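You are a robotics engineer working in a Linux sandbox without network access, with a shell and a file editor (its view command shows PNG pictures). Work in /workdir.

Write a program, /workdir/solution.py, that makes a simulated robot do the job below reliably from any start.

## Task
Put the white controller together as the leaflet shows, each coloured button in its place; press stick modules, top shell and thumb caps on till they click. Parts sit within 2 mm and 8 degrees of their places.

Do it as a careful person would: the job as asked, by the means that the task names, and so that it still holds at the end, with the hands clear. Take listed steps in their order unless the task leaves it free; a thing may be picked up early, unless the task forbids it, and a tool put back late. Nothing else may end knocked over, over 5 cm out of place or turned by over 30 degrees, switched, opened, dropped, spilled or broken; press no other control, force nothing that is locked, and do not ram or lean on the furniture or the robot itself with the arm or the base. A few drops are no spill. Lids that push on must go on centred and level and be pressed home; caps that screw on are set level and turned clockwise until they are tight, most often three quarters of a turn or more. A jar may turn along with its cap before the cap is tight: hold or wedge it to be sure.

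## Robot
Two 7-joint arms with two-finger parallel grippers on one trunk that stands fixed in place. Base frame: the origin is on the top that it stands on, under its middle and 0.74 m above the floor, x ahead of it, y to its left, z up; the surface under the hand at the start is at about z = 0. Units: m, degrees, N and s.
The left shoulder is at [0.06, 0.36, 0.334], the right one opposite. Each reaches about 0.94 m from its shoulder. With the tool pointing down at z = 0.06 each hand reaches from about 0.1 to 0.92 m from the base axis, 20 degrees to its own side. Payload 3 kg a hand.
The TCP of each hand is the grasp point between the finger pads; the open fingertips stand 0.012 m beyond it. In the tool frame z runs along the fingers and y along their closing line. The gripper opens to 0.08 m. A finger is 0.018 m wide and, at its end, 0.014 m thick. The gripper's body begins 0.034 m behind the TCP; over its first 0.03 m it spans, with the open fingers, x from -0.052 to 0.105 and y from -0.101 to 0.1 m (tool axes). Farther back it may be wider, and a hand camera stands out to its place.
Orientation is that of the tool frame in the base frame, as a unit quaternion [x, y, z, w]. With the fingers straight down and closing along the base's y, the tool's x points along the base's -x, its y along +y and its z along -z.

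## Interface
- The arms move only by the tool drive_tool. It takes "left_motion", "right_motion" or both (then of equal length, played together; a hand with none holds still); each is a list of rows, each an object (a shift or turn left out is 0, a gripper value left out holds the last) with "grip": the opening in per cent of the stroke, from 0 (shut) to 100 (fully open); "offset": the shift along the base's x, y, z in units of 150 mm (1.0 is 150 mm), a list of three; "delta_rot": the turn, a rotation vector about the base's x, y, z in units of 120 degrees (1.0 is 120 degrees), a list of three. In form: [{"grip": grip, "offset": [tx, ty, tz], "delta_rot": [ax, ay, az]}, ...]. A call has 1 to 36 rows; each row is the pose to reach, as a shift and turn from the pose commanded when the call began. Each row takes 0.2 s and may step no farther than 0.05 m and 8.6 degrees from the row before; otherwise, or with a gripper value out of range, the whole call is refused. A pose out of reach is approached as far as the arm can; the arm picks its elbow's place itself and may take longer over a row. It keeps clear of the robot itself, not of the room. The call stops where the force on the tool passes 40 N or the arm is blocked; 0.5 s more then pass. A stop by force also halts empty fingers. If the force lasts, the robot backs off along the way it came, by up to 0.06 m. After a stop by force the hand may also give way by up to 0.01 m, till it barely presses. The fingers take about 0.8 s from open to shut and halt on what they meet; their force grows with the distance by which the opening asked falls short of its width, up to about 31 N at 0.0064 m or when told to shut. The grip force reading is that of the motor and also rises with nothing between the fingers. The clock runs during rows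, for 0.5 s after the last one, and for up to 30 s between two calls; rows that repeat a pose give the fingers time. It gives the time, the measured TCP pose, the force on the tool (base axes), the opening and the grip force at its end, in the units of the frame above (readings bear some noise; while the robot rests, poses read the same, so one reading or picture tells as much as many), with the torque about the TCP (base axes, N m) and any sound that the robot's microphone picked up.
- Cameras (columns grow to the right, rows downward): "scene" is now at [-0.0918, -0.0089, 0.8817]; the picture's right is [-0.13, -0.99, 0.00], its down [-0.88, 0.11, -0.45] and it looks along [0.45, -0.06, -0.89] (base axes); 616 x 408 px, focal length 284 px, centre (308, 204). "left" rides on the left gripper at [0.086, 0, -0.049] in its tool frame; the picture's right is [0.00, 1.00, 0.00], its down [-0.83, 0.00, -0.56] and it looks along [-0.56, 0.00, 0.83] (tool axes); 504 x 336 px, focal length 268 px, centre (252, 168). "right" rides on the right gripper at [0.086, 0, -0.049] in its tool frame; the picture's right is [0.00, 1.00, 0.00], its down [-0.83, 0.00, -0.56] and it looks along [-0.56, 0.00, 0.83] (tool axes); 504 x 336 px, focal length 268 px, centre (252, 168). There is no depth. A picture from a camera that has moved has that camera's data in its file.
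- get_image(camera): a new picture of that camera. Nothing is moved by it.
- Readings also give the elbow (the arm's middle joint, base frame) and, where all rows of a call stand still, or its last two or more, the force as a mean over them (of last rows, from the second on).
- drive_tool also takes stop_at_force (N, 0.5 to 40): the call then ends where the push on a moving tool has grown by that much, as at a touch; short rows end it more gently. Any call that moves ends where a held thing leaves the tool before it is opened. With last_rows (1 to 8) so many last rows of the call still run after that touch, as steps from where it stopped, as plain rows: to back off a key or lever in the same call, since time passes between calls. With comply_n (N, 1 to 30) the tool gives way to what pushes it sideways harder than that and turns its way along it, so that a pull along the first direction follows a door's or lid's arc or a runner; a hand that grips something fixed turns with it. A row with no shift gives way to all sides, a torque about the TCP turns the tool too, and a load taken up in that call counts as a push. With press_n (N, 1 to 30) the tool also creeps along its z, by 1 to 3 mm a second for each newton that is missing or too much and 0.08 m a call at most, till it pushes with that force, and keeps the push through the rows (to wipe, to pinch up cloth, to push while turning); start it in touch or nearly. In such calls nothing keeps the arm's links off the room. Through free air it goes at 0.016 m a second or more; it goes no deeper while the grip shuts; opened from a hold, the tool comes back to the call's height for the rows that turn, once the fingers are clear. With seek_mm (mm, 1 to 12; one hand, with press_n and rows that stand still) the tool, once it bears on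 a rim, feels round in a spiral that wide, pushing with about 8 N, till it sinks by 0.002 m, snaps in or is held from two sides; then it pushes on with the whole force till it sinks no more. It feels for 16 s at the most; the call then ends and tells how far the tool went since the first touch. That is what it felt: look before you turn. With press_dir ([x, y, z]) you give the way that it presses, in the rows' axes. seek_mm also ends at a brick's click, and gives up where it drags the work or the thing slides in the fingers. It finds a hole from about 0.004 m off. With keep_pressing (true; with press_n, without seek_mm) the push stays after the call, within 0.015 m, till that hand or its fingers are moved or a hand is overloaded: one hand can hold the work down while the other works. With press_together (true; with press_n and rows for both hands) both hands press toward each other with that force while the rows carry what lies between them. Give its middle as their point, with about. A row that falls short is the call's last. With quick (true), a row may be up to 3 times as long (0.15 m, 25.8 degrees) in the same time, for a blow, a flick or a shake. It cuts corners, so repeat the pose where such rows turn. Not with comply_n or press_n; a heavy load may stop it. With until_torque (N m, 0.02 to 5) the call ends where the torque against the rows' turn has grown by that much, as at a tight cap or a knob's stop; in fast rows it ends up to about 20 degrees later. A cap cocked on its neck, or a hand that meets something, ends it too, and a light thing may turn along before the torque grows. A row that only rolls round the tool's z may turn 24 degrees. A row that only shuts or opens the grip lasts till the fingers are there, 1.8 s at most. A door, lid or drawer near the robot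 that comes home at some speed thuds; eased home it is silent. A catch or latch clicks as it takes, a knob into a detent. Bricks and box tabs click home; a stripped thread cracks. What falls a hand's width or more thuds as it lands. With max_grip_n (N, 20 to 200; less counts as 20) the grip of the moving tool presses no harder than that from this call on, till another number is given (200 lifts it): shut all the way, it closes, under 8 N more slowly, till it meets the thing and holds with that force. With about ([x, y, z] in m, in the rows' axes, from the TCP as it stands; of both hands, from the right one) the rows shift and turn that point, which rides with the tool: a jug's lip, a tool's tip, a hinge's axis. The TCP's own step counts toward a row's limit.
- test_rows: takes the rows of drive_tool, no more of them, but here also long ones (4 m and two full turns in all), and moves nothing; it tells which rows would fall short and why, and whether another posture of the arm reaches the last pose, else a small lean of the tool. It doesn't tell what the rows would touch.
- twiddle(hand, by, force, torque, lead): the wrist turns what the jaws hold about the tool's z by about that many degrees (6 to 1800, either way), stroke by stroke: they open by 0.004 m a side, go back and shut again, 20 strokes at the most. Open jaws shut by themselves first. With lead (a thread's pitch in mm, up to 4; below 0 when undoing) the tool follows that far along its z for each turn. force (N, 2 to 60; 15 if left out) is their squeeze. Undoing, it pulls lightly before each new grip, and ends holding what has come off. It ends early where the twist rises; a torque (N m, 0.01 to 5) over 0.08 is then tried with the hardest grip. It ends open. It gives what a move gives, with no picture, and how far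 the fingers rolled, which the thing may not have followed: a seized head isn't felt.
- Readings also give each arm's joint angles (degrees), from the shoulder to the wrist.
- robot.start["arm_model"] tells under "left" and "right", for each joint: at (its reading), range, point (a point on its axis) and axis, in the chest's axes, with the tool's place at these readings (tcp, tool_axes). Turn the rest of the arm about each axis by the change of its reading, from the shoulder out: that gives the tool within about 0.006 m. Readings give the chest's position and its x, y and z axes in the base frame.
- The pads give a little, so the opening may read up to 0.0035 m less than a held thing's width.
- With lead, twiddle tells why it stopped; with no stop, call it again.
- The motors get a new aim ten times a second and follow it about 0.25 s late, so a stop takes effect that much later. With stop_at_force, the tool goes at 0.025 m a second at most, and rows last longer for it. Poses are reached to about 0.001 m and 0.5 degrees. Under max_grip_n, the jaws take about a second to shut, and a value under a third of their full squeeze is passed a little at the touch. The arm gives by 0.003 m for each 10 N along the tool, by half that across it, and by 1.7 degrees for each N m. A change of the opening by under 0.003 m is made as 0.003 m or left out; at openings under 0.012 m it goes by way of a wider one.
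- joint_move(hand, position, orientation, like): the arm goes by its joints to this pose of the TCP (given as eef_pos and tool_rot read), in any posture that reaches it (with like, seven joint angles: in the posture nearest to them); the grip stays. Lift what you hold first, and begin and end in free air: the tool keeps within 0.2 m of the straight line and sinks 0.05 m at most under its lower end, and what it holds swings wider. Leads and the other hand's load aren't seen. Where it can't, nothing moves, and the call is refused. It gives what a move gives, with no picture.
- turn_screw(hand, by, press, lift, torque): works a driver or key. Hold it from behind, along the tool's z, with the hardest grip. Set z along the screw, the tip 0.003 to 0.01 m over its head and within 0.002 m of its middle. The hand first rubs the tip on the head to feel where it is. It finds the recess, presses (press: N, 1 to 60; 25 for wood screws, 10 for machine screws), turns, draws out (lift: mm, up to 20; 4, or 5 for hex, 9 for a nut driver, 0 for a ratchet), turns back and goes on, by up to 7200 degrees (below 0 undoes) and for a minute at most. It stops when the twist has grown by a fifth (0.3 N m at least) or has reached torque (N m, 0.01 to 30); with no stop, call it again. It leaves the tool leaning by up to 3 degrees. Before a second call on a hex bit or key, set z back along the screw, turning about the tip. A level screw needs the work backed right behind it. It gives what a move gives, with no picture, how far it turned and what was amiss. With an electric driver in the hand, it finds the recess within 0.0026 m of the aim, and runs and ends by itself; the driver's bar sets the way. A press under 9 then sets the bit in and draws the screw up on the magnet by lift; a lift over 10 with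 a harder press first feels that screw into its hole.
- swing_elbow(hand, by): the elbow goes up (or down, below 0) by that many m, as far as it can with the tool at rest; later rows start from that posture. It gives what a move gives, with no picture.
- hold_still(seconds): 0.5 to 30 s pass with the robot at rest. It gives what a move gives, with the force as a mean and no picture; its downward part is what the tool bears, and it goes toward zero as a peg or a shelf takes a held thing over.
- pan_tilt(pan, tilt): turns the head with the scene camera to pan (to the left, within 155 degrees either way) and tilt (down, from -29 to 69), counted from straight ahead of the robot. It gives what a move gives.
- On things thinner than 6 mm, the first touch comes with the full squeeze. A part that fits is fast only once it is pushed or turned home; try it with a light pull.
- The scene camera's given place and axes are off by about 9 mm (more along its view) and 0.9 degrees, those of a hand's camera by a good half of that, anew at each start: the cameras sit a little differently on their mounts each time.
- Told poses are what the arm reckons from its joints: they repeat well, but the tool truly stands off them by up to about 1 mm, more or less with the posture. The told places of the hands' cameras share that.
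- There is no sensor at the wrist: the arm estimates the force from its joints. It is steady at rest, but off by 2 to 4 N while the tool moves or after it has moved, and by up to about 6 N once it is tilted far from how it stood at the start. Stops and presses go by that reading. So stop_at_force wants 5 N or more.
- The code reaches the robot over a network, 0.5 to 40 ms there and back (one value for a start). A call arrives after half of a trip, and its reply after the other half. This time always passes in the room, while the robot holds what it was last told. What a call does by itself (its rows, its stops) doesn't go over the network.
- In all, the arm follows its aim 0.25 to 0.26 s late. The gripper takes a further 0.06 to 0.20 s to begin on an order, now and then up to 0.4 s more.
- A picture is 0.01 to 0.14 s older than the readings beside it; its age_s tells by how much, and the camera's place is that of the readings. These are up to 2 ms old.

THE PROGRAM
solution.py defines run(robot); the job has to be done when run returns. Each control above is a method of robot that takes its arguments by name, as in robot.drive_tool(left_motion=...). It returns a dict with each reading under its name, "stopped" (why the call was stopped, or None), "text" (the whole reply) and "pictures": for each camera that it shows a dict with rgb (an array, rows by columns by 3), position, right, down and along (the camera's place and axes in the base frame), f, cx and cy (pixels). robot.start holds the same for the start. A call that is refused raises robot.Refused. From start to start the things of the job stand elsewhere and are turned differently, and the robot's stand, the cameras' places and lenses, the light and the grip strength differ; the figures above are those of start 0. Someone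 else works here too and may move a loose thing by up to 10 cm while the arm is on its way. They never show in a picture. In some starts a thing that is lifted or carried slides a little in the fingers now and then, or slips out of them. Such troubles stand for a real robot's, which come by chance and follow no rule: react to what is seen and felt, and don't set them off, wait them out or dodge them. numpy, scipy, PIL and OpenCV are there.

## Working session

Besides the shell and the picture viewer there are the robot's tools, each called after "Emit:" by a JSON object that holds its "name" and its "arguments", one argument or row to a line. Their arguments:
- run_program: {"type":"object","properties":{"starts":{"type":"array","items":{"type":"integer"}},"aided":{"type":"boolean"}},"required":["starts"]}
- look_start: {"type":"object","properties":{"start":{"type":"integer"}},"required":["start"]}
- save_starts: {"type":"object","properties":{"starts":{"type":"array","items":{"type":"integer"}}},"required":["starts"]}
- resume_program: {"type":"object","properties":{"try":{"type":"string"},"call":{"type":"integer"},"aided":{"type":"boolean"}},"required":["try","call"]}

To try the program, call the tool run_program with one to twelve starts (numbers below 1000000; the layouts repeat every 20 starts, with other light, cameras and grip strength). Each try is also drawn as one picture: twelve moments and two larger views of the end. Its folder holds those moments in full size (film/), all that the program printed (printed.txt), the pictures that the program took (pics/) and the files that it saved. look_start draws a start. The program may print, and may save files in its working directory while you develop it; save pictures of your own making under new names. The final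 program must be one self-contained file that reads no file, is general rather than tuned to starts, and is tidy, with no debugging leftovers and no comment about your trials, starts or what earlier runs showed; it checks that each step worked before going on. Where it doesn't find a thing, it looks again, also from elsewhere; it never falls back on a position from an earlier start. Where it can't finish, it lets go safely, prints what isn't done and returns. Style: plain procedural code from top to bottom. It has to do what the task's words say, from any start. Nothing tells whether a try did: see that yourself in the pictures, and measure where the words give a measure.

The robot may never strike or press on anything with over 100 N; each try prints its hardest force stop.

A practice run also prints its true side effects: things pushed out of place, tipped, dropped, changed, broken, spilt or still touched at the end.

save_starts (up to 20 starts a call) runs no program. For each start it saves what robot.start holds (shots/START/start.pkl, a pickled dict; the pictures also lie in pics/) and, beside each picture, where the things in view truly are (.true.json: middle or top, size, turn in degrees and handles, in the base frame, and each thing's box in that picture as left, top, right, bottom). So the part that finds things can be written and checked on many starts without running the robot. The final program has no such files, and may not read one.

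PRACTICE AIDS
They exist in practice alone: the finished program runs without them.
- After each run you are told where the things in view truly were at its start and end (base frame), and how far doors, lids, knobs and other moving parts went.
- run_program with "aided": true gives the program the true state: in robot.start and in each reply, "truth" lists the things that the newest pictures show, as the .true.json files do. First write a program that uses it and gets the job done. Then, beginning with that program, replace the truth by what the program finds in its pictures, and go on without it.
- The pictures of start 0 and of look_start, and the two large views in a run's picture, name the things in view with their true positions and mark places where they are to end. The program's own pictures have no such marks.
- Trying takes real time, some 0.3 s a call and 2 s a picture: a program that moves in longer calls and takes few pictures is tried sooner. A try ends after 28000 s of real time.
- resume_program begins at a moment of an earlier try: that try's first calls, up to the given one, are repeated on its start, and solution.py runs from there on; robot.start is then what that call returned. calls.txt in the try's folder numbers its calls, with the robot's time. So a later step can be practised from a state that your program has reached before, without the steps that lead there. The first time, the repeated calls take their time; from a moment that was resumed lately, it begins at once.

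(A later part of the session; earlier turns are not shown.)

```bash
cd /workdir && cat src/f_plan.py src/h_job.py
```

```text
# ---------------------------------------------------------------- room for the hand

def obstacles(*ignored):
    """Points on everything that the hand must keep off, apart from the floor."""
    clouds = [points_of(thing) for thing in state.things if thing not in (*ignored, state.load)]
    edge = np.array([(u, v, 0) for u in np.arange(-270, 271, 3) for v in (-130, 130)]
                    + [(u, v, 0) for v in np.arange(-130, 131, 3) for u in (-270, 270)]) + TRAY_MIDDLE
    pegs = [(*point, 7) for peg in ((-34.7, 34.6), (34.7, 34.6), (-76.2, 3), (76.2, 3), (0, -34.5)) for point in circle(4, *peg)[::4]]
    clouds += [apply(state.base, edge), apply(state.base, pegs)]
    if state.leaflet is not None:
        sheet = [(x, y, 3) for x in np.arange(-212, 213, 8) for y in np.arange(0, 310, 8)]
        sides = [(x, y, z) for x in (-212, 212) for y in np.arange(0, 310, 8) for z in range(-140, 0, 10)]
        clouds.append(apply(state.leaflet, sheet + sides))
    return np.vstack(clouds)


def blocks_with_load(gap):
    if state.load is None:
        return hand_blocks(gap)
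    points = apply(state.load.held, state.load.kind.shape.sparse)
    return np.vstack([hand_blocks(gap), [(points.min(0), points.max(0))]])


def room(tool, blocks, cloud):
    """The least distance of the blocks from the cloud and the robot's body, up to 20 mm; heights, being better known,
    count threefold."""
    def beyond(points):
        return np.maximum(blocks[:, None, 0] - points, points - blocks[:, None, 1])

    corners = apply(tool, corners_of(blocks))
    if (corners[:, 2] - floor_at(corners)).min() < 0.4 or abs(apply(inv(state.base), corners)[:, 0]).max() > 560:
        return -1.0
    body = apply(inv(tool), shoulder('left' if tool[1, 3] > 0 else 'right') - np.outer(range(0, 340, 10), (0, 0, 1)))
    from_body = norm(np.maximum(beyond(body), 0), axis=2).min() - BODY_RADIUS
    local = apply(inv(tool), cloud)
    outside = beyond(local[((local > blocks[:, 0].min(0) - 20) & (local < blocks[:, 1].max(0) + 20)).all(1)])
    distances = norm(np.maximum(outside, 0) * [1, 1, 3], axis=2) + np.minimum(outside.max(2), 0)
    return min(distances.min(initial=20.0), from_body)


def strain(hand, tool):
    """A cost that grows as the arm nears its limits, at this pose or in lifting the tool from it; infinite beyond."""
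    spares = []
    for pose in (tool, frame((0, 0, 60)) @ tool):
        wrist, elbow, (_, _, _, bend, twist, fold, roll) = joints_for(hand, pose)
        from_mast = min(norm(wrist[:2]) - 120, norm(apply(pose, (0, 0, -WRIST))[:2]) - 105)
        spares.append([(25 + SIDE[hand] * (shoulder(hand) - elbow)[1]) / 1.5, bend - 30, 2 * (170 - bend), 100 - abs(twist),
                       fold + 24, 150 - abs(roll + 45), (wrist[2] - 100) / 2, 470 - abs(apply(inv(state.base), wrist)[0]),
                       from_mast / 2])
    spare = np.min(spares, 0)
    return 6 * np.exp(-spare / 12).sum() if spare.min() > 0 else np.inf


def posture_trouble(hand, angles):
    """A cost for an arm that is near its limits, and for a right elbow that stands out toward the wall."""
    outward = shoulder('right')[1] - arm_at(hand, angles)[2][3, 1]
    return np.clip(5 - leeway(hand, angles), 0, 5) + max(0, outward - 22) / 10


def pose_cost(hand, tool, gap, cloud):
    """A cost for strain, for being near the cloud and for being like a pose that has failed before."""
    cost = strain(hand, tool)
    distance = room(tool, hand_blocks(gap), cloud) if cost < np.inf else 0
    if distance < 0.4:
        return np.inf
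    changes = [inv(pose) @ tool for other, pose in state.failed if other == hand]
    return cost + 10 / distance + 8 * sum(norm(change[:3, 3]) < 18 and norm(rotvec_of(change)) < 20 for change in changes)


def taking_cost(plan, cloud):
    """The cost of the plan's tool pose; infinite if the fingers, in closing, would catch something else."""
    cost = pose_cost(plan.hand, plan.tool, plan.gap, cloud)
    return cost if cost < np.inf and room(plan.tool, hand_blocks(plan.width + 1), cloud) > 0 else np.inf


def change_cost(hand, tool):
    """A small cost for changing hands or turning the tool."""
    return norm(rotvec_of(inv(state.aim[hand]) @ tool)) / 90 if hand == state.hand else 2.5


def cheapest(options, finish, slack=1.0):
    """Of options (cost, ...), the plan with the least cost; finish(...) gives the further cost and the plan."""
    least, best = np.inf, None
    for cost, *option in sorted(options, key=lambda option: option[0]):
        if cost + slack >= least:
            break
        further, plan = finish(*option)
        if cost + further < least:
            least, best = cost + further, plan
    return least, best


# ---------------------------------------------------------------- choosing grips

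def seat_pose(seat):
    """Where the seat is; what carries it is taken to stand upright at its own seat's height."""
    if seat.parent is None:
        return state.things[0].pose @ seat.pose
    carrier = seat.parent.filled.pose
    ideal = seat_pose(seat.parent)
    turn = wrap(yaw_of(carrier) - yaw_of(ideal), seat.parent.kind.period)
    return flat(*carrier[:2, 3], ideal[2, 3], yaw_of(ideal) + turn) @ seat.pose


def squared(thing, seat):
    """Of the turns with which the part fits its seat, the one nearest to how it lies."""
    return flat(0, 0, 0, round(yaw_of(inv(seat_pose(seat)) @ thing.pose) / thing.kind.period) * thing.kind.period)


def lies_in(thing, seat):
    """True if the part lies much as it should in the seat, though perhaps not all the way down."""
    off = inv(seat_pose(seat) @ squared(thing, seat)) @ thing.pose
    return norm(off[:2, 3]) < 3 and off[2, 3] < thing.kind.entry and tilt_of(off) < 10 and abs(yaw_of(off)) < 8


def carrier_of(seat):
    return seat.parent.filled if seat.parent else state.things[0]


def carried_by(carrier):
    """The part of the assembly and all that sits on it."""
    seats = [seat for seat in state.seats if seat.filled and carrier_of(seat) is carrier]
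    return [carrier] + [thing for seat in seats for thing in carried_by(seat.filled)]


def hold_at(turn, offset, tip):
    """The tool's pose in a part's frame for a grip from above."""
    return flat(0, 0, 0, turn - 90) @ tool_at((offset, 0, tip + 12), 0)


def plan_insertion(thing, seat):
    """A grip from above with which the part can be both taken and put in its seat, or None."""
    kind, cloud = thing.kind, obstacles(thing)
    if tilt_of(thing.pose) > kind.patch[2] / 2.5:
        return None
    level = flat(*thing.pose[:3, 3], yaw_of(thing.pose))
    options = []
    for hand, tip, offset in product(SIDE, kind.tips, kind.offsets):
        holds = [(turn, width, hold_at(turn, offset, tip)) for turn, width, _ in kind.grips]
        placings = {turn: pose_cost(hand, seat_pose(seat) @ hold, width + 5, cloud) for turn, width, hold in holds}
        for turn, width, hold in holds:
            placing, other = min((cost + abs(wrap(other + yaw_of(seat_pose(seat)) - turn - yaw_of(level))) / 300, other)
                                 for other, cost in placings.items() if (other - turn) % kind.period == 0)
            cost = placing + change_cost(hand, level @ hold) + kind.tips.index(tip) + 0.4 * (offset != kind.offsets[0])
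            plan = dict(hand=hand, thing=thing, width=width, tool=level @ hold, held=inv(hold), turn=flat(0, 0, 0, other - turn))
            options += [(cost + extra, Record(gap=width + play, **plan)) for play, extra in ((10, 0), (5, 1.5))]
    return cheapest(options, lambda plan: (taking_cost(plan, cloud), plan))[1]


def righting(kind, held):
    """The lean at which to put down a part so that it ends as upright as can be, how far it must then fall, and a cost."""
    pitch = np.degrees(np.arctan2(*(DOWN @ held)[[0, 2], 2]))
    choices = []
    for tilt in {*kind.tilts, *(-tilt for tilt in kind.tilts)}:
        final = np.clip(wrap(tilt - pitch), *LEANS)
        rest = abs(wrap(pitch + final - tilt))
        if rest < (10 if kind.shape.size[0] < 10 else 22):
            tool = tool_at((0, 0, 0), 0, final)
            fall = max(0, apply(tool @ held, kind.shape.sparse)[:, 2].min() - apply(tool, corners_of(hand_blocks(0)))[:, 2].min() + 0.8)
            choices.append((abs(tilt) / 3 + (rest / 11) ** 2 + fall ** 2 / 4 + (final / 45) ** 2, final, fall))
    return min(choices, default=(np.inf, 0.0, 0.0))


def rough_holds(thing):
    """Grips for a part in any pose, the tool leaning or not: cost, tool pose, the part's pose in the tool, width."""
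    kind = thing.kind
    half, low, high = kind.patch
    patch = np.array([(x, 0, z) for x in np.linspace(-half, half, 1 + min(int(half), 6)) for z in np.linspace(low, high, 12)])
    is_round = len(kind.grips) > 4
    for turn, width, place in [*kind.grips[::2 if is_round and tilt_of(thing.pose) < 7 else 1], *kind.spare]:
        grip = flat(0, 0, 0, turn - 90) @ flat(place, 0)
        square = thing.pose @ grip
        slope, yaw = np.degrees(np.arctan2(square[2, 1], norm(square[:2, 1]))), heading(square[:3, 1]) - 90
        if abs(slope) > (8 if is_round else 25):
            continue
        levelled = nudged(square, np.r_[0, 0, 0, apply(flat(0, 0, 0, yaw), (-slope, 0, 0))], patch.mean(0))
        centre, bottom = apply(levelled, patch.mean(0)), points_of(thing)[:, 2].min()
        faces = [apply(levelled, patch)] + [apply(square, patch + (0, side * width / 2, 0)) for side in (-1, 1)]
        for lean, along, lift in product((-32, -22, -11, 0, 13, 26, 39, 51), range(-14, 15, 2), (1.2, 3, 5.5, 8.8, 11.5)):
            height = bottom + lift + 12 * np.cos(np.radians(lean)) + 9 * abs(np.sin(np.radians(lean)))
            tool = flat(*centre[:2], height, yaw) @ tool_at((along, 0, 0), 0, lean)
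            x, _, z = np.moveaxis(apply(inv(tool), faces), -1, 0)
            bite = ((abs(x) < 8.3) & (z < 11.3) & (z > -7)).mean(1).min()
            if bite > 0.2:
                held = inv(tool) @ levelled @ inv(grip)
                cost = 1.2 / bite + abs(slope) / 8 + (lean / 45) ** 2 + abs(place) / 4 + righting(kind, held)[0]
                yield cost, tool, held, width, lean


def free_spots(thing):
    """Places on the tray for putting a part down, each with a cost for being crowded or far; and what is in the way."""
    spots = apply(state.base, [(u, v, 0) for u in range(-240, 241, 20) for v in range(-100, 111, 20)])
    cloud = obstacles(thing)
    clutter = cKDTree(cloud[(cloud[:, 2] > state.base[2, 3] + 1) & (cloud[:, 2] < 80), :2])
    half = thing.kind.shape.size[:2].min() / 2
    free = clutter.query(spots[:, :2])[0] - half
    inside = (TRAY_SIZE[:2] / 2 - abs(apply(inv(state.base), spots) - TRAY_MIDDLE)[:, :2]).min(1) - half
    costs = 90 / np.clip(free, 1, 70) + norm(spots - middle_of(thing), axis=1) / 200
    return [(cost, spot) for cost, spot, ok in zip(costs, spots, (free > 10) & (inside > 14)) if ok], clutter


def plan_put_down(hand, thing, held, gap, places, cloud):
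    """The cost and the tool pose for putting a held part down at a free place; if it is to lie, where it can be raised.
    A large part is turned toward the way it is to go in."""
    def finish(tool, spot):
        points = apply(tool @ held, np.vstack([shape.inside, shape.sparse[::4]]))
        free = clutter.query(points[:, :2])[0].min()
        if free < 8 or floor_at(points).min() < state.base[2, 3]:
            return np.inf, tool
        cost = pose_cost(hand, frame((0, 0, 0.5)) @ tool, gap, cloud) + max(0, 2 - free / 10)
        if cost < np.inf and tilt_of(tool @ held) > 45:
            cost += min(pose_cost(other, tool_at(spot + (0, 0, 18), heading((tool @ held)[:3, 2]) + flip, lean), gap + 15, cloud)
                        for other in SIDE for flip, lean in zip((180, 0), LEANS))
        return cost, tool

    shape, (spots, clutter), options = thing.kind.shape, places, []
    _, lean, fall = righting(thing.kind, held)
    for yaw in range(0, 360, 30):
        tool = tool_at((0, 0, 0), yaw, lean)
        points = apply(tool @ held, shape.sparse)
        foot = np.r_[points.mean(0)[:2], points[:, 2].min() - fall]
        askew = abs(yaw_of(inv(state.base) @ tool @ held)) / 40 if shape.radius > 40 else 0
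        options += [(cost + askew, frame(spot - foot) @ tool, spot) for cost, spot in spots]
    return cheapest(options, finish)


def plan_move(thing, *ignored):
    """A grip with which the part can be taken and put down at a free place, upright if that can be done, or None."""
    cloud, places, put_downs = obstacles(thing, *ignored), free_spots(thing), {}

    def finish(plan, key):
        cost = taking_cost(plan, cloud)
        if cost < np.inf and key not in put_downs:
            put_downs[key] = plan_put_down(plan.hand, thing, plan.held, plan.gap, places, cloud)[0]
        return cost + put_downs.get(key, np.inf) - 4, plan

    options, arms = [], {}
    for cost, tool, held, width, lean in rough_holds(thing):
        for hand in SIDE if cost < np.inf else ():
            key = hand, lean, round(yaw_of(tool @ DOWN))
            if key not in arms:
                arms[key] = strain(hand, tool) < np.inf and change_cost(hand, tool) + 4
            options += [(cost + arms[key] + extra, Record(hand=hand, thing=thing, width=width, gap=width + play, tool=tool,
                                                         held=held, turn=None), key)
                        for play, extra in ((10, 0), (5, 1.5)) if arms[key]]
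    return cheapest(options, finish)[1]


def plan_drag(thing):
    """The hand, the tool pose with its shut fingertips on the part and the shift that draws it toward free room; or None."""
    points, middle, cloud, clutter = points_of(thing), middle_of(thing), obstacles(thing), free_spots(thing)[1]
    way = max(circle(28), key=lambda way: np.minimum(clutter.query(points[:, :2] + way)[0], 15).mean())
    top = points[norm((points - middle)[:, :2], axis=1) < 17, 2].max(initial=middle[2])
    tools = [(aside, tool_at((*middle[:2] + aside * unit(way), top + 12), yaw)) for aside in (0, 5, 10) for yaw in range(0, 360, 30)]
    options = [(aside / 2 + change_cost(hand, tool), hand, tool) for hand in SIDE for aside, tool in tools]
    return cheapest(options, lambda hand, tool: (
        pose_cost(hand, tool, 0, cloud) + pose_cost(hand, flat(*way) @ tool, 0, cloud), (hand, tool, way)))[1]


def wanted_for(seat):
    """The loose parts that fit the seat, the one looked at last or else the nearest first."""
    things = [thing for thing in state.things if not thing.seated and thing.kind is seat.kind]
    return sorted(things, key=lambda thing: norm(middle_of(thing) - seat_pose(seat)[:3, 3]) * (thing is not state.inspected))


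def choose_plan(seat):
    """What to do next for the seat: put a part in, move one to where that can be done, or move its neighbour away.
    A part that lies on the assembly is moved off it before all else."""
    for thing in filter(is_stray, wanted_for(seat)):
        return plan_move(thing) or plan_insertion(thing, seat)
    for thing in wanted_for(seat):
        plan = plan_insertion(thing, seat) or plan_move(thing)
        if plan:
            return plan
    for thing in wanted_for(seat):
        others = [other for other in state.things if not other.seated and other is not thing]
        neighbours = sorted(others, key=lambda other: norm(middle_of(other) - middle_of(thing)))[:3]
        for other, ignored in [(other, [other]) for other in neighbours] + [(other, neighbours) for other in neighbours]:
            plan = plan_move(thing, *ignored) and plan_move(other)
            if plan:
                return plan
    return None
# ---------------------------------------------------------------- the job

def make_seats(buttons):
    """The seats in the order of the leaflet, each given in the frame of the part that carries it."""
    seats = []

    def add(name, x, y, z, on=None, proud=1.6, press_at=((0, 0),)):
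        seats.append(Record(kind=state.kinds[name], pose=flat(x, y, z), parent=on, proud=proud, press_at=press_at,
                            filled=None, steps=0, mishaps=0))
        return seats[-1]

    add('battery', 0, -3, 2.9)
    add('motor', -58.5, -48, 2.9)
    add('motor', 58.5, -48, 2.9)
    board = add('board', 0, 0, 12.1, proud=2.5)
    modules = [add('module', x, -13, 3.4, board, proud=1.9) for x in (-15, 15)]
    add('direction pad', -42, 4, 3.4, board)
    pad = add('button pad', 42, 4, 3.4, board)
    for kind, (x, y) in zip(buttons, ((-12.5, 0), (0, 12.5), (12.5, 0), (0, -12.5))):
        add(kind.name, x, y, 2, pad, proud=2.2)
    add('top shell', 0, 0, 13.3, proud=3.3, press_at=((0, 14), (-58, -14), (60, -18)))
    for module in modules:
        add('cap', 0, 0, 15.4, module, proud=4.2)
    return seats


def calibrate(hand):
    """Find how the hand's camera sits; gives the lower shell's pose as measured by that."""
    shell = state.things[0]
    for distance in (170, 200):
        state.robot.tag = 'cal'  #dev
        views = [look(hand, apply(shell.pose, (0, -13, 8)), -yaw * SIDE[hand], lean, distance)
                 for yaw, lean in ((-30, 0), (10, 30), (90, 0), (135, 30), (180, 0))]
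        pose, match = fit_mount(hand, shell.kind.shape, views, shell.pose)
        log('cal', hand, pose[:3, 3], yaw_of(pose), match)  #dev
        if match > 0.3:
            return flat(*pose[:3, 3], yaw_of(pose))
    raise Stuck('the lower shell could not be measured')


def read_leaflet():
    """Find the leaflet, and read from it where each button goes."""
    for distance in (400, 340, 460):
        state.robot.tag = 'leaflet'  #dev
        views = [look('left', apply(state.base, (0, 255, 170)), yaw, -25, distance) for yaw in (-25, 5)]
        leaflet, match = find_leaflet(views)
        log('leaflet', leaflet[:3, 3], match)  #dev
        if match > 0.3:
            state.leaflet = leaflet
            buttons = read_buttons(views + [look('left', apply(leaflet, (129.5, 64.5, 0)), -15, -5, 220)])
            if buttons:
                return buttons
    raise Stuck('the leaflet could not be read')


def look_over():
    """Find the lower shell, the leaflet and the parts."""
    for hand in SIDE:
        shift(hand, z=max(0, 330 - state.aim[hand][2, 3]))
    park('left')
    for variant in range(4):
        views = survey(variant)
        by_hand = [[view for view in views if view.camera == hand] for hand in SIDE]
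        for own in by_hand:
            balance_white(own)
        shells = [thing for own in by_hand for thing in find_parts(own, [state.kinds['lower shell']], [])]
        log('shells', [(thing.pose[:3, 3], yaw_of(thing.pose), thing.score) for thing in shells])  #dev
        if shells:
            break
    else:
        raise Stuck('the lower shell was not found')
    shell = Record(kind=shells[0].kind, pose=max(shells, key=lambda thing: thing.score).pose, seated=True)
    state.base, state.things = shell.pose, [shell]
    state.base = shell.pose = calibrate('left')
    state.seats = make_seats(read_leaflet())
    change = inv(shell.pose) @ calibrate('right')
    share = 0.5 if norm(change[:3, 3]) < 2.5 else 1
    state.base = shell.pose = shell.pose @ flat(*share * change[:3, 3], share * yaw_of(change))
    for own in by_hand:
        balance_white(own)
    find_loose_parts(views)


def run(robot):
    robot = Recorder(robot)  #dev
    state.robot, state.reading, state.kinds = robot, robot.start, make_kinds()
    state.arms = robot.start['arm_model']
    state.aim = {hand: tool_pose(hand) for hand in SIDE}
    state.base = flat(340, 0, 7, -90)
    try:
        look_over()
        assemble()
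    except (Stuck, robot.Refused) as reason:
        left = ', '.join(seat.kind.name for seat in open_seats()) or 'everything'
        print('Not finished:', reason, '- still to be put in:', left)
        log('STUCK', reason)  #dev
    finally:  #dev
        robot.dump()  #dev
    with suppress(Stuck, robot.Refused):
        if state.load:
            put_down(state.hand)
        park(state.hand)
```

```bash
cd /workdir && sed -n 1,270p src/g_act.py
```

```text
# ---------------------------------------------------------------- travelling and looking

def raised(hand, pose, height):
    lowest = apply(pose, corners_of(blocks_with_load(opening(hand))))[:, 2].min()
    return frame((0, 0, max(0, height - lowest))) @ pose


def at_ease(hand, pose):
    """An upright tool pose near this one, well within reach and well away from the leaflet."""
    numbers = tool_numbers(hand, pose)
    local = apply(inv(state.base), numbers[:3])
    span = (apply(state.base, (local[0], min(local[1], 50), 0)) - shoulder(hand))[:2]
    position = np.r_[shoulder(hand)[:2] + unit(span) * np.clip(norm(span), 420, 680), 130]
    middle = easy_yaw(hand, position)
    return tool_at(position, np.clip(numbers[6], middle - 135, middle + 135))


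def ways_to(hand, goal):
    """Ways up, across and down to the goal: a cost, the poses, and the leg that is gone by the joints, if any."""
    start = state.aim[hand]
    height = 8 + max([points_of(thing)[:, 2].max() for thing in state.things if thing is not state.load] + [35])
    by_joints = 1.0 if state.load else -1.5 if max(start[2, 3], goal[2, 3]) > HIGH else 0.5
    crossings = ((0, None), (50, None), (35, 2), (80, 2), (130, 2))
    ends = [[pose, at_ease(hand, pose)] if pose[2, 3] < HIGH else [pose] for pose in (start, goal)]
    for first, last, (rise, leg) in product(*ends, crossings):
        cost = rise / 100 + 0.35 * (first is not start) + 0.35 * (last is not goal) + (by_joints if leg else 0)
        yield cost, [start] + [raised(hand, pose, height + rise) for pose in (start, first, last, goal)] + [goal], leg


def way_trouble(hand, way, leg, blocks, cloud):
    """A cost for coming near things or the arm's limits on the way, and for an elbow that has strayed at its end."""
    angles, trouble = joint_angles(hand), 0.0
    for k, (first, last) in enumerate(zip(way, way[1:])):
        if k == leg:
            end = follow(hand, joints_for(hand, last)[2], last)
            postures = np.linspace(angles, end, 3 + int(abs(end - angles).max() / 6))[1:]
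            poses = [arm_at(hand, posture)[0] for posture in postures]
        else:
            poses = [] if np.allclose(first, last, atol=0.01) else way_between(hand, first, last, 25)
            postures = postures_along(hand, angles, poses)
        for angles, pose in zip(postures, poses):
            trouble += posture_trouble(hand, angles)
            if 0 < k < 4:
                trouble += 3 * max(0, 1 - room(pose, blocks, cloud) / (15 if k == leg else 6))
    return trouble + max(0, abs(angles[2]) - 15) / 10


def glide(hand, way, grip):
    """Go through the poses, pausing at each. True if the tool got to the last one."""
    poses = []
    for first, last in zip([state.aim[hand]] + way, way):
        if not np.allclose(first, last, atol=0.01):
            poses += way_between(hand, first, last, 25 if state.load else 40) + [last]
    return drive(hand, poses + way[-1:], grip)


def travel(hand, goal, grip=None):
    """Go to the goal by the clearest way. True if the tool got there."""
    cloud, blocks = obstacles(), blocks_with_load(max(opening(hand), grip or 0))
    cost, (way, leg) = cheapest(ways_to(hand, goal), lambda *way: (way_trouble(hand, *way, blocks, cloud), way), 0.1)
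    log('  way %.1f' % cost, 'joints' if leg else 'rows', [round(pose[2, 3]) for pose in way], 'j3 %.0f' % state.reading[hand + '_joint angles'][2])  #dev
    clear = not leg or glide(hand, way[1:leg + 1], grip) and (swing(hand, way[leg + 1]) or not state.reading.get('stopped'))
    arrived = clear and glide(hand, way[leg + 1 if leg else 1:], grip)
    if not arrived and (not state.load or holding(hand)):
        state.failed.append((hand, goal))
    return arrived


def park(hand):
    goal = tool_at((500, 420, 420) if hand == 'left' else (640, -270, 420), -45 * SIDE[hand])
    if not (travel(hand, goal, 80) or travel(hand, goal, 80) or swing(hand, goal)):
        raise Stuck('the ' + hand + ' arm could not be drawn back')


def use(hand):
    if state.hand != hand:
        park(state.hand)
    state.hand = hand


def look(hand, target, yaw, lean, distance):
    use(hand)
    travel(hand, viewing_pose(target, yaw, lean, distance), 80)
    return photo(hand)


def two_views(hand, pose, lift, grip=None):
    """Pictures from beside and above the tool pose and from straight above it; None if the hand did not get there."""
    near, cloud, gap = frame((0, 0, lift)) @ pose, obstacles(), max(opening(hand), grip or 0)
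    steps = apply(flat(0, 0, 0, tool_numbers(hand, pose)[6]),
                  [(40, 0, 28), (15, 35, 28), (15, -35, 28), (-15, 30, 28), (-15, -30, 28), (0, 0, 40)])
    limit = max(8, pose_cost(hand, near, 0, cloud) + 2)
    far = min((frame(step) @ near for step in steps), key=lambda far: max(pose_cost(hand, far, gap, cloud), limit))
    if travel(hand, far, grip):
        first = photo(hand)
        if move(hand, frame((0, 0, 28)) @ near, near, step=15, rest=2):
            return [first, photo(hand)]
    if not state.load or holding(hand):
        state.failed.append((hand, pose))
    return None


def survey(variant):
    """Pictures of the whole table from above; each variant takes them from other places."""
    x, y = ((350, 0), (300, 60), (410, -60), (290, -30))[variant % 4]
    rows = {'right': (-320, -190, -60), 'left': (210, 70)}
    state.robot.tag = 'survey'  #dev
    return [look(hand, (max(x, 350 if abs(row) > 300 else 0), row + y, 7), -90 * SIDE[hand], 30, 270)
            for hand in sorted(SIDE, key=lambda hand: hand != state.hand) for row in rows[hand]]


def close_views():
    """Pictures of the assembly from three sides."""
    state.robot.tag = 'close'  #dev
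    target = apply(state.things[0].pose, (0, -13, 15))
    return [look(state.hand, target, -yaw * SIDE[state.hand], lean, 160) for yaw, lean in ((0, 0), (90, 30), (170, 0))]


def open_seats():
    return [seat for seat in state.seats if not seat.filled]


def find_loose_parts(views, close=()):
    """Find all the parts that are still to be put in; if the one wanted next is not on the table, it may have fallen
    onto the assembly, which the close views show."""
    wanted = [seat.kind for seat in open_seats()]
    state.things, state.inspected = [thing for thing in state.things if thing.seated], None
    found = find_parts(views, wanted, state.things)
    sure = [thing for thing in found if thing.kind is wanted[0] and thing.score > 0.45]
    if close and len(sure) < wanted.count(wanted[0]):
        for some, least in ((close, 0.3), (close[:2], 0.38), (close[1:], 0.38)):
            stray = find_stray(wanted[0], some)
            log('  stray', stray.kind.name, middle_of(stray), 'tilt %.0f score %.2f' % (tilt_of(stray.pose), stray.score))  #dev
            if stray.score > least:
                found = [thing for thing in found if thing.kind is not stray.kind or thing in sure] + [stray]
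                break
    for thing in found:
        state.things.append(Record(kind=thing.kind, pose=thing.pose, seated=False, checked=False))
        log('  found', thing.kind.name, middle_of(thing), 'tilt %.0f score %.2f' % (tilt_of(thing.pose), thing.score))  #dev


def inspect(plan):
    """Look closely at the part that the plan is to take. False if it is not there."""
    hand, thing, shape = plan.hand, plan.thing, plan.thing.kind.shape
    use(hand)
    state.inspected = None
    tips, heights = apply(plan.tool, corners_of(hand_blocks(plan.gap)))[:, 2].min(), points_of(thing)[:, 2]
    state.robot.tag = 'pick'  #dev
    views = two_views(hand, plan.tool, heights.max() + max(0, state.base[2, 3] - heights.min()) + 8 - tips, plan.gap)
    if not views:
        return True
    if is_stray(thing):
        seen = match_anyhow(thing.kind, views, middle_of(thing), 6, [thing.pose])
    else:
        seen = match_at(thing.kind, views, middle_of(thing), 12, 1.0 if shape.radius < 40 else 2.0, [thing.pose])
    log('  seen', thing.kind.name, middle_of(seen), 'moved', middle_of(seen) - middle_of(thing), 'tilt %.1f yaw %.0f score %.2f' % (tilt_of(seen.pose), yaw_of(seen.pose), seen.score))  #dev
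    if seen.score < 0.27:
        state.refuted.append(thing)
        return False
    if thing.kind.name.endswith(' button'):
        seen.pose = right_way_round(thing.kind, views, seen.pose)
    thing.pose, state.inspected = seen.pose, thing
    if tilt_of(seen.pose) < 0.1:
        pose = fit_pose(shape, views, seen.pose, [1, 1, 1.2, 0, 0, 8], SLOWLY)[0]
        thing.pose = with_true_turn(thing.kind, views, flat(*pose[:2, 3], seen.pose[2, 3], yaw_of(pose)))
    return True


# ---------------------------------------------------------------- keeping track of the assembly

def cover_of(thing):
    """What may hide a part of the assembly."""
    return [other for other in state.things if (other.seated or other is state.load) and other is not thing]


def fit_seated(thing, views, pose, spread, reaches=(3, 2, 1.5)):
    return fit_pose(thing.kind.shape, views, pose, spread, reaches, cover_of(thing))


def blend(thing, pose, gain, along):
    """Take the thing that part of the way to a measured pose, and those others along with it."""
    change = gain * np.r_[(pose - thing.pose)[:2, 3], 0, 0, 0, wrap(yaw_of(pose) - yaw_of(thing.pose))]
    change = nudged(thing.pose, change) @ inv(thing.pose)
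    for other in along:
        other.pose = change @ other.pose


def follow_assembly(views, radius):
    """Measure where the assembly is, looking for it within the radius. Gives its outer shell's pose as seen, or None."""
    seated = [thing for thing in state.things if thing.seated]
    shell = [thing for thing in seated if thing.kind.name.endswith('shell')][-1]
    tries = [nudged(shell.pose, [0, 0, z, 0, 0, yaw]) for z in (-0.7, 0.7) for yaw in np.linspace(-1, 1, 11) * radius / 3]
    guesses = scan(shell.kind.shape, views, tries, radius, 1 + radius / 60, 300, cover_of(shell))[:3]
    fits = [fit_seated(shell, views, start, [1.5, 1.5, 1, 0, 0, 1]) for start in [shell.pose] + [pose for _, pose in guesses]]
    pose, match = max(fits, key=lambda fit: fit[1] * (1.15 if fit is fits[0] else 1))
    log('  assembly %.2f' % match, (pose - shell.pose)[:3, 3], '%.2f' % (yaw_of(pose) - yaw_of(shell.pose)))  #dev
    if match < 0.3:
        return None
    blend(shell, pose, 1 if norm((pose - shell.pose)[:2, 3]) > 1.5 else 0.6, seated)
    return pose


def realign(seat, views):
    """Measure where the seat is. Gives how far from the place so reckoned it shows, or None if it is not seen."""
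    carrier, pose = carrier_of(seat), follow_assembly(views, 12)
    if seat.kind.name == 'cap':
        return None if pose is None else np.zeros(3)
    if seat.parent:
        pose, match = fit_seated(carrier, views, carrier.pose, [1.5, 1.5, 1, 0, 0, 0.7])
        log('  carrier', carrier.kind.name, '%.2f' % match, (pose - carrier.pose)[:3, 3], '%.2f' % (yaw_of(pose) - yaw_of(carrier.pose)))  #dev
        if match < 0.22:
            return None
        blend(carrier, pose, 0.45, carried_by(carrier))
    return None if pose is None else (pose - carrier.pose)[:3, 3]


# ---------------------------------------------------------------- handling

def settle(hand, goal, tolerance=0.4):
    """Take up what the arm is short of the goal."""
    for share in (1, 0.7, 0.7):
        miss = goal[:3, 3] - tool_pose(hand)[:3, 3]
        if norm(miss[:2]) < tolerance and abs(miss[2]) < 0.8 or not shift(hand, *np.clip(miss * share, -2, 2), stop_at_force=8):
            break


def squeeze_for(width):
    return width - 8 if width > 18 else 0.0


def holding(hand):
    return opening(hand) > squeeze_for(state.load.width) + 1.5


def let_go(hand, gap):
    drive(hand, [state.aim[hand]] * 2, gap)
    state.load = None
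    shift(hand, z=12, step=4)


def reach_down(plan):
    """Bring the open fingers down beside the part, beside a thin one until they touch the floor. True if they are there."""
    hand, tool = plan.hand, plan.tool
    elsewhere = norm(rotvec_of(inv(state.aim[hand]) @ tool)) > 8 or norm((state.aim[hand] - tool)[:2, 3]) > 4
    if elsewhere and not travel(hand, frame((0, 0, 30)) @ tool, plan.gap):
        return False
    move(hand, frame((0, 0, state.aim[hand][2, 3] - tool[2, 3])) @ tool, grip=plan.gap, rest=1)
    if move(hand, frame((0, 0, 5)) @ tool, step=5, stop_at_force=8):
        settle(hand, frame((0, 0, 5)) @ tool, 0.6)
        shift(hand, z=-6.5 if plan.thing.kind.patch[2] < 4 else -5, step=1.7, stop_at_force=8)
    return norm((tool_pose(hand) - tool)[:3, 3]) < 2.7


def fit_held(views, held, spread, reaches):
    """The share of edges matched and the pose in the tool of the part in the hand."""
    def placed(values, view):
        return inv(state.mount[view.camera]) @ nudged(held, values, shape.middle)

    shape = state.load.kind.shape
    values, match = fit_edges(shape, views, placed, spread, reaches)
    return match, nudged(held, values, shape.middle)


def grasp(plan):
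    """Take the part, see how it shows between the fingers and lift it a little. True if it is in the hand."""
    hand, thing = plan.hand, plan.thing
    state.inspected = None
    if reach_down(plan):
        miss = (inv(plan.tool) @ tool_pose(hand))[:3, 3]
        if not drive(hand, [state.aim[hand]] * 2, squeeze_for(plan.width)):
```

```bash
cd /workdir && sed -n 271,530p src/g_act.py
```

```text
            shift(hand, z=0.7, grip=squeeze_for(plan.width), rest=3)
        state.load, thing.width, thing.held = thing, plan.width, frame(-miss * [1, 0, 1]) @ plan.held
        if holding(hand) and opening(hand) < plan.width + 1:
            state.robot.tag = 'grasp'  #dev
            views = [photo(hand)]
            thing.match, thing.shown = max((fit_held(views, flat(x, 0) @ thing.held, [1, 0.5, 0.1, 0.3, 0.3, 1], (4, 3, 2, 1.5))
                                            for x in (0, -1.5, 1.5)), key=lambda fit: fit[0])
            log('  taken %.2f' % thing.match, (thing.shown - thing.held)[:3, 3], 'gap %.1f' % opening(hand))  #dev
            if thing.match > 0.35 and norm((thing.shown - thing.held)[:3, 3]) > 3:
                thing.held = thing.shown
            shift(hand, z=10, step=4)
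            state.misses = 0
            return True
    log('  GRASP FAILED', (tool_pose(hand) - plan.tool)[:3, 3], opening(hand))  #dev
    state.failed.append((hand, plan.tool))
    state.misses += 1
    let_go(hand, plan.gap)
    return False


def sits_firm(views):
    """True if the part shows in the fingers as it did before; otherwise its new place there is estimated."""
    thing = state.load
    match, shown = fit_held(views, thing.shown, [0.7, 0.5, 0.1, 0.3, 0.3, 1], (3, 2, 1.5))
    log('  held %.2f' % match, (shown - thing.shown)[:3, 3], rotvec_of(shown @ inv(thing.shown)))  #dev
    if match > 0.6 * thing.match and norm((shown - thing.shown)[:3, 3]) < 1.1:
        return True
    starts = [nudged(thing.shown, [x, 0, z, 0, pitch, 0]) for x, z, pitch in product((-3, 0, 3), (0, 3, 6), (-12, 0, 12))]
    thing.match, shown = max((fit_held(views, start, [2, 0.5, 1, 1, 6, 1], (6, 4, 3, 2, 1.5)) for start in starts),
                             key=lambda fit: fit[0])
    log('  SLID %.2f' % thing.match, (shown - thing.shown)[:3, 3], rotvec_of(shown @ inv(thing.shown)))  #dev
    if thing.match > 0.25:
        thing.held = thing.shown = shown
    return False


def put_down(hand):
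    """Stand the held part at a free place, or else where it came from."""
    thing = state.load
    for _ in range(3):
        tool = plan_put_down(hand, thing, thing.held, thing.width + 8, free_spots(thing), obstacles())[1]
        tool = thing.pose @ inv(thing.held) if tool is None else tool
        log('  put down', tool_numbers(hand, tool), 'tilt', tilt_of(tool @ thing.held))  #dev
        state.robot.tag = 'put'  #dev
        if travel(hand, frame((0, 0, 12)) @ tool) and sits_firm([photo(hand)]) or not holding(hand):
            break
    kept = holding(hand)
    if kept:
        points = apply(state.aim[hand], np.vstack([apply(thing.held, thing.kind.shape.sparse), corners_of(hand_blocks(0))]))
        shift(hand, z=(floor_at(points) - points[:, 2]).max() + 0.2, step=2, stop_at_force=7)
    thing.pose = tool_pose(hand) @ thing.held
    if tilt_of(thing.pose) < 25:
        thing.pose = flat(*thing.pose[:2, 3], floor_at(thing.pose[:3, 3]), yaw_of(thing.pose))
    let_go(hand, thing.width + 8)
    shift(hand, z=15)
    return kept


def drag(thing):
    """Draw a part that cannot be gripped where it lies a little way, under the shut fingertips."""
    stroke = plan_drag(thing)
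    if not stroke:
        return
    hand, tool, way = stroke
    use(hand)
    log('  DRAG', tool_numbers(hand, tool), way)  #dev
    if travel(hand, frame((0, 0, 12)) @ tool, 0):
        shift(hand, z=-20, step=2, stop_at_force=6)
        shift(hand, *way, step=2, press_n=6)
        state.aim[hand] = tool_pose(hand)
        shift(hand, z=25, step=8)


def press(hand, forces):
    """Push down, harder each time, until there is a click."""
    for force in forces:
        if not state.clicked:
            shift(hand, z=-3 - force / 3, step=1, stop_at_force=force)


def push_in(hand, seat, goal):
    """Lower the held part into its seat, feeling for the way in if it meets a rim. True if it went down."""
    def height():
        return tool_pose(hand)[2, 3] - goal[2, 3]

    kind = seat.kind
    shift(hand, z=-height() - 3, step=0.8, stop_at_force=8)
    say(hand, 'touch', goal)  #dev
    if kind.seeks and height() > seat.proud + kind.clicks / 2 and holding(hand):
        drive(hand, [state.aim[hand]] * 2, press_n=9, seek_mm=3)
        state.aim[hand] = tool_pose(hand)
        log('  SEEK', (tool_pose(hand) - goal)[:3, 3])  #dev
        if norm((tool_pose(hand) - goal)[:2, 3]) > 3.2:
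            return False
    if kind.clicks and height() < seat.proud + 0.5 and holding(hand):
        press(hand, (18, 26))
    return kind.clicks and state.clicked or height() < seat.proud - kind.clicks / 2


def insert(plan, seat):
    """Put the held part in its seat and let go. False if it is still in the hand or was lost."""
    hand, thing, kind = plan.hand, plan.thing, plan.thing.kind
    state.robot.tag = 'hover'  #dev
    views = two_views(hand, seat_pose(seat) @ plan.turn @ inv(thing.held), kind.entry + 12)
    if not views or not holding(hand) or kind.shape.radius < 40 and realign(seat, views) is None:
        return False
    goal = seat_pose(seat) @ plan.turn @ inv(thing.held)
    if room(frame((0, 0, 1)) @ goal, hand_blocks(plan.width), obstacles()) < -1:
        return False
    goal = frame(getattr(state, 'inject', lambda: (0, 0, 0))()) @ goal  #dev
    state.clicked = False
    for nudge in [(0, 0)] * 2 + list(circle(1.3)[[0, 20, 7, 27, 13, 33]]):
        if not holding(hand) or not sits_firm(views):
            return False
        above = frame((*nudge, kind.entry + 1.5)) @ goal
        move(hand, above, step=6, stop_at_force=8)
        settle(hand, above)
        say(hand, 'above', above)  #dev
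        if push_in(hand, seat, goal):
            thing.pose = seat_pose(seat) @ plan.turn
            let_go(hand, plan.width + 5)
            return True
        shift(hand, z=goal[2, 3] + kind.entry + 3 - state.aim[hand][2, 3], step=3, rest=2)
        state.robot.tag = 'retry'  #dev
        views = [photo(hand)]
    return False


def check_seated(hand, thing, seat, tool):
    """Look at the part in its seat and note its pose. Gives that pose in the seat's frame, or None if it is not seen."""
    state.robot.tag = 'check'  #dev
    views = two_views(hand, tool, max(0, points_of(thing)[:, 2].max() + 20 - tool[2, 3]), 60)
    if not views:
        return None
    bias = None if thing.kind.name == 'top shell' else realign(seat, views)
    put = seat_pose(seat) @ squared(thing, seat)
    home = frame((0, 0, 0) if bias is None else bias) @ put
    fits = [fit_seated(thing, views, frame((0, 0, z)) @ home, [1.5, 1.5, 1.5, 4, 4, 8], SLOWLY) for z in (0, 2.5)]
    pose, match = fits[fits[1][1] > 1.25 * fits[0][1]]
    off = inv(home) @ with_true_turn(thing.kind, views, pose)
    log('  CHECK', thing.kind.name, '%.2f' % match, off[:3, 3], rotvec_of(off), state.clicked, '%.2f %.2f' % (fits[0][1], fits[1][1]))  #dev
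    thing.pose = put @ off
    return off if match > (0.22 if thing.kind.name.endswith(' button') else 0.3) else None


def press_home(hand, thing, seat, tool):
    """Push a part that is in place but has not clicked with the closed fingertips."""
    top = thing.kind.shape.points[:, 2].max()
    for x, y in seat.press_at:
        above = tool_at(apply(thing.pose, (x, y, top + 24)), tool_numbers(hand, tool)[6])
        if not state.clicked and travel(hand, above, 0):
            shift(hand, z=-16, step=2, stop_at_force=8)
            press(hand, (24, 33))
            shift(hand, z=12, step=4)


def confirm(hand, thing, seat, tool):
    """True if the part that was put in has clicked or is seen to sit right; one yet to click is pressed home first."""
    put, clicks = squared(thing, seat), seat.kind.clicks
    off = None if clicks and state.clicked else check_seated(hand, thing, seat, tool)
    if off is not None and clicks and norm(off[:2, 3]) < 2.5:
        press_home(hand, thing, seat, tool)
        off = None if state.clicked else check_seated(hand, thing, seat, tool)
    if clicks and state.clicked:
        thing.pose = seat_pose(seat) @ put
        return True
    if off is None or norm(off[:2, 3]) > 2.5 or off[2, 3] > (0.8 if clicks else 2) or tilt_of(off) > 7.5:
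        return False
    if seat.kind.period > 15 and abs(yaw_of(off)) > 5.5:
        return False
    thing.pose = seat_pose(seat) @ put @ flat(*off[:2, 3] / 2, 0, yaw_of(off) / 2)
    return True


def carry_out(plan, seat):
    """Take the part and put it in its seat or down elsewhere. False if something went otherwise than planned."""
    hand, thing, stray = plan.hand, plan.thing, is_stray(plan.thing)
    if not grasp(plan):
        return False
    if plan.turn is not None and not stray and insert(plan, seat):
        if confirm(hand, thing, seat, thing.pose @ inv(thing.held)):
            thing.seated, seat.filled = True, thing
        return True
    if holding(hand):
        return put_down(hand) and plan.turn is None and not stray
    log('  LOST')  #dev
    thing.pose = tool_pose(hand) @ thing.held
    let_go(hand, plan.gap)
    return False


def all_in_place(views):
    """True if the parts that lie loose and open to view still show in their seats; the seats of others count as open."""
    uncovered = [seat for seat in state.seats if seat.filled and seat.kind.name != 'battery' and not seat.kind.clicks
                 and len(carried_by(seat.filled)) == 1 and open_seats()[0].kind.name != 'cap']
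    for seat in uncovered:
        thing = seat.filled
        pose, match = fit_seated(thing, views, thing.pose, [1, 1, 1, 4, 4, 2])
        log('  in place', thing.kind.name, '%.2f %.2f' % (match, colour_match(thing.kind, views, pose)), (pose - thing.pose)[:3, 3], '%.1f' % tilt_of(pose))  #dev
        if match < 0.32 or norm((pose - thing.pose)[:3, 3]) > 3 or tilt_of(pose) > 10:
            thing.seated, seat.filled = False, None
    return all(seat.filled for seat in uncovered)


def look_again(variant):
    """Look the whole table over, and the assembly closely."""
    views = survey(variant)
    follow_assembly(views, 100)
    close = close_views()
    realign(open_seats()[0], close)
    find_loose_parts(views, close)
    loose = [thing for thing in state.things if not thing.seated]
    if len(loose) == len(open_seats()) and not any(map(is_stray, loose)) and not all_in_place(close):
        find_loose_parts(views, close)


def take_step(seat):
    """Do the next thing that helps to fill the seat. False after a mishap."""
    if seat.steps == 0: log('STEP', seat.kind.name, 't=%.0f' % state.reading['t'])  #dev
    if seat.kind.name == 'top shell' and seat.steps == 0:
        views = close_views()
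        realign(seat, views)
        return all_in_place(views)
    for thing in wanted_for(seat):
        if not thing.checked and lies_in(thing, seat):
            log('  LIES IN')  #dev
            tools = [seat_pose(seat) @ hold_at(turn, 0, seat.kind.tips[0]) for turn, _, _ in seat.kind.grips]
            state.clicked, thing.checked = False, True
            if confirm(state.hand, thing, seat, min(tools, key=partial(strain, state.hand))):
                thing.seated, seat.filled = True, thing
            return True
    plan = choose_plan(seat)
    if plan: log('  plan', plan.thing.kind.name, plan.hand, 'direct' if plan.turn is not None else 'move', tool_numbers(plan.hand, plan.tool), plan.gap)  #dev
    if not plan: log('  NO PLAN')  #dev
    if plan and state.misses < 3:
        return carry_out(plan, seat) if state.inspected is plan.thing and plan.hand == state.hand else inspect(plan)
    state.misses += 2
    if state.misses >= 3 and wanted_for(seat):
        state.misses = 1
        drag(plan.thing if plan else wanted_for(seat)[0])
    return False


def assemble():
    """Fill the seats in their order; after each mishap, look everything over again."""
    while open_seats():
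        seat = open_seats()[0]
        if not take_step(seat):
            seat.mishaps += 1
            look_again(seat.mishaps)
        seat.steps += 1
        if not seat.filled and (seat.mishaps > 10 or seat.steps > 50):
            raise Stuck('the ' + seat.kind.name + ' could not be put in')
```

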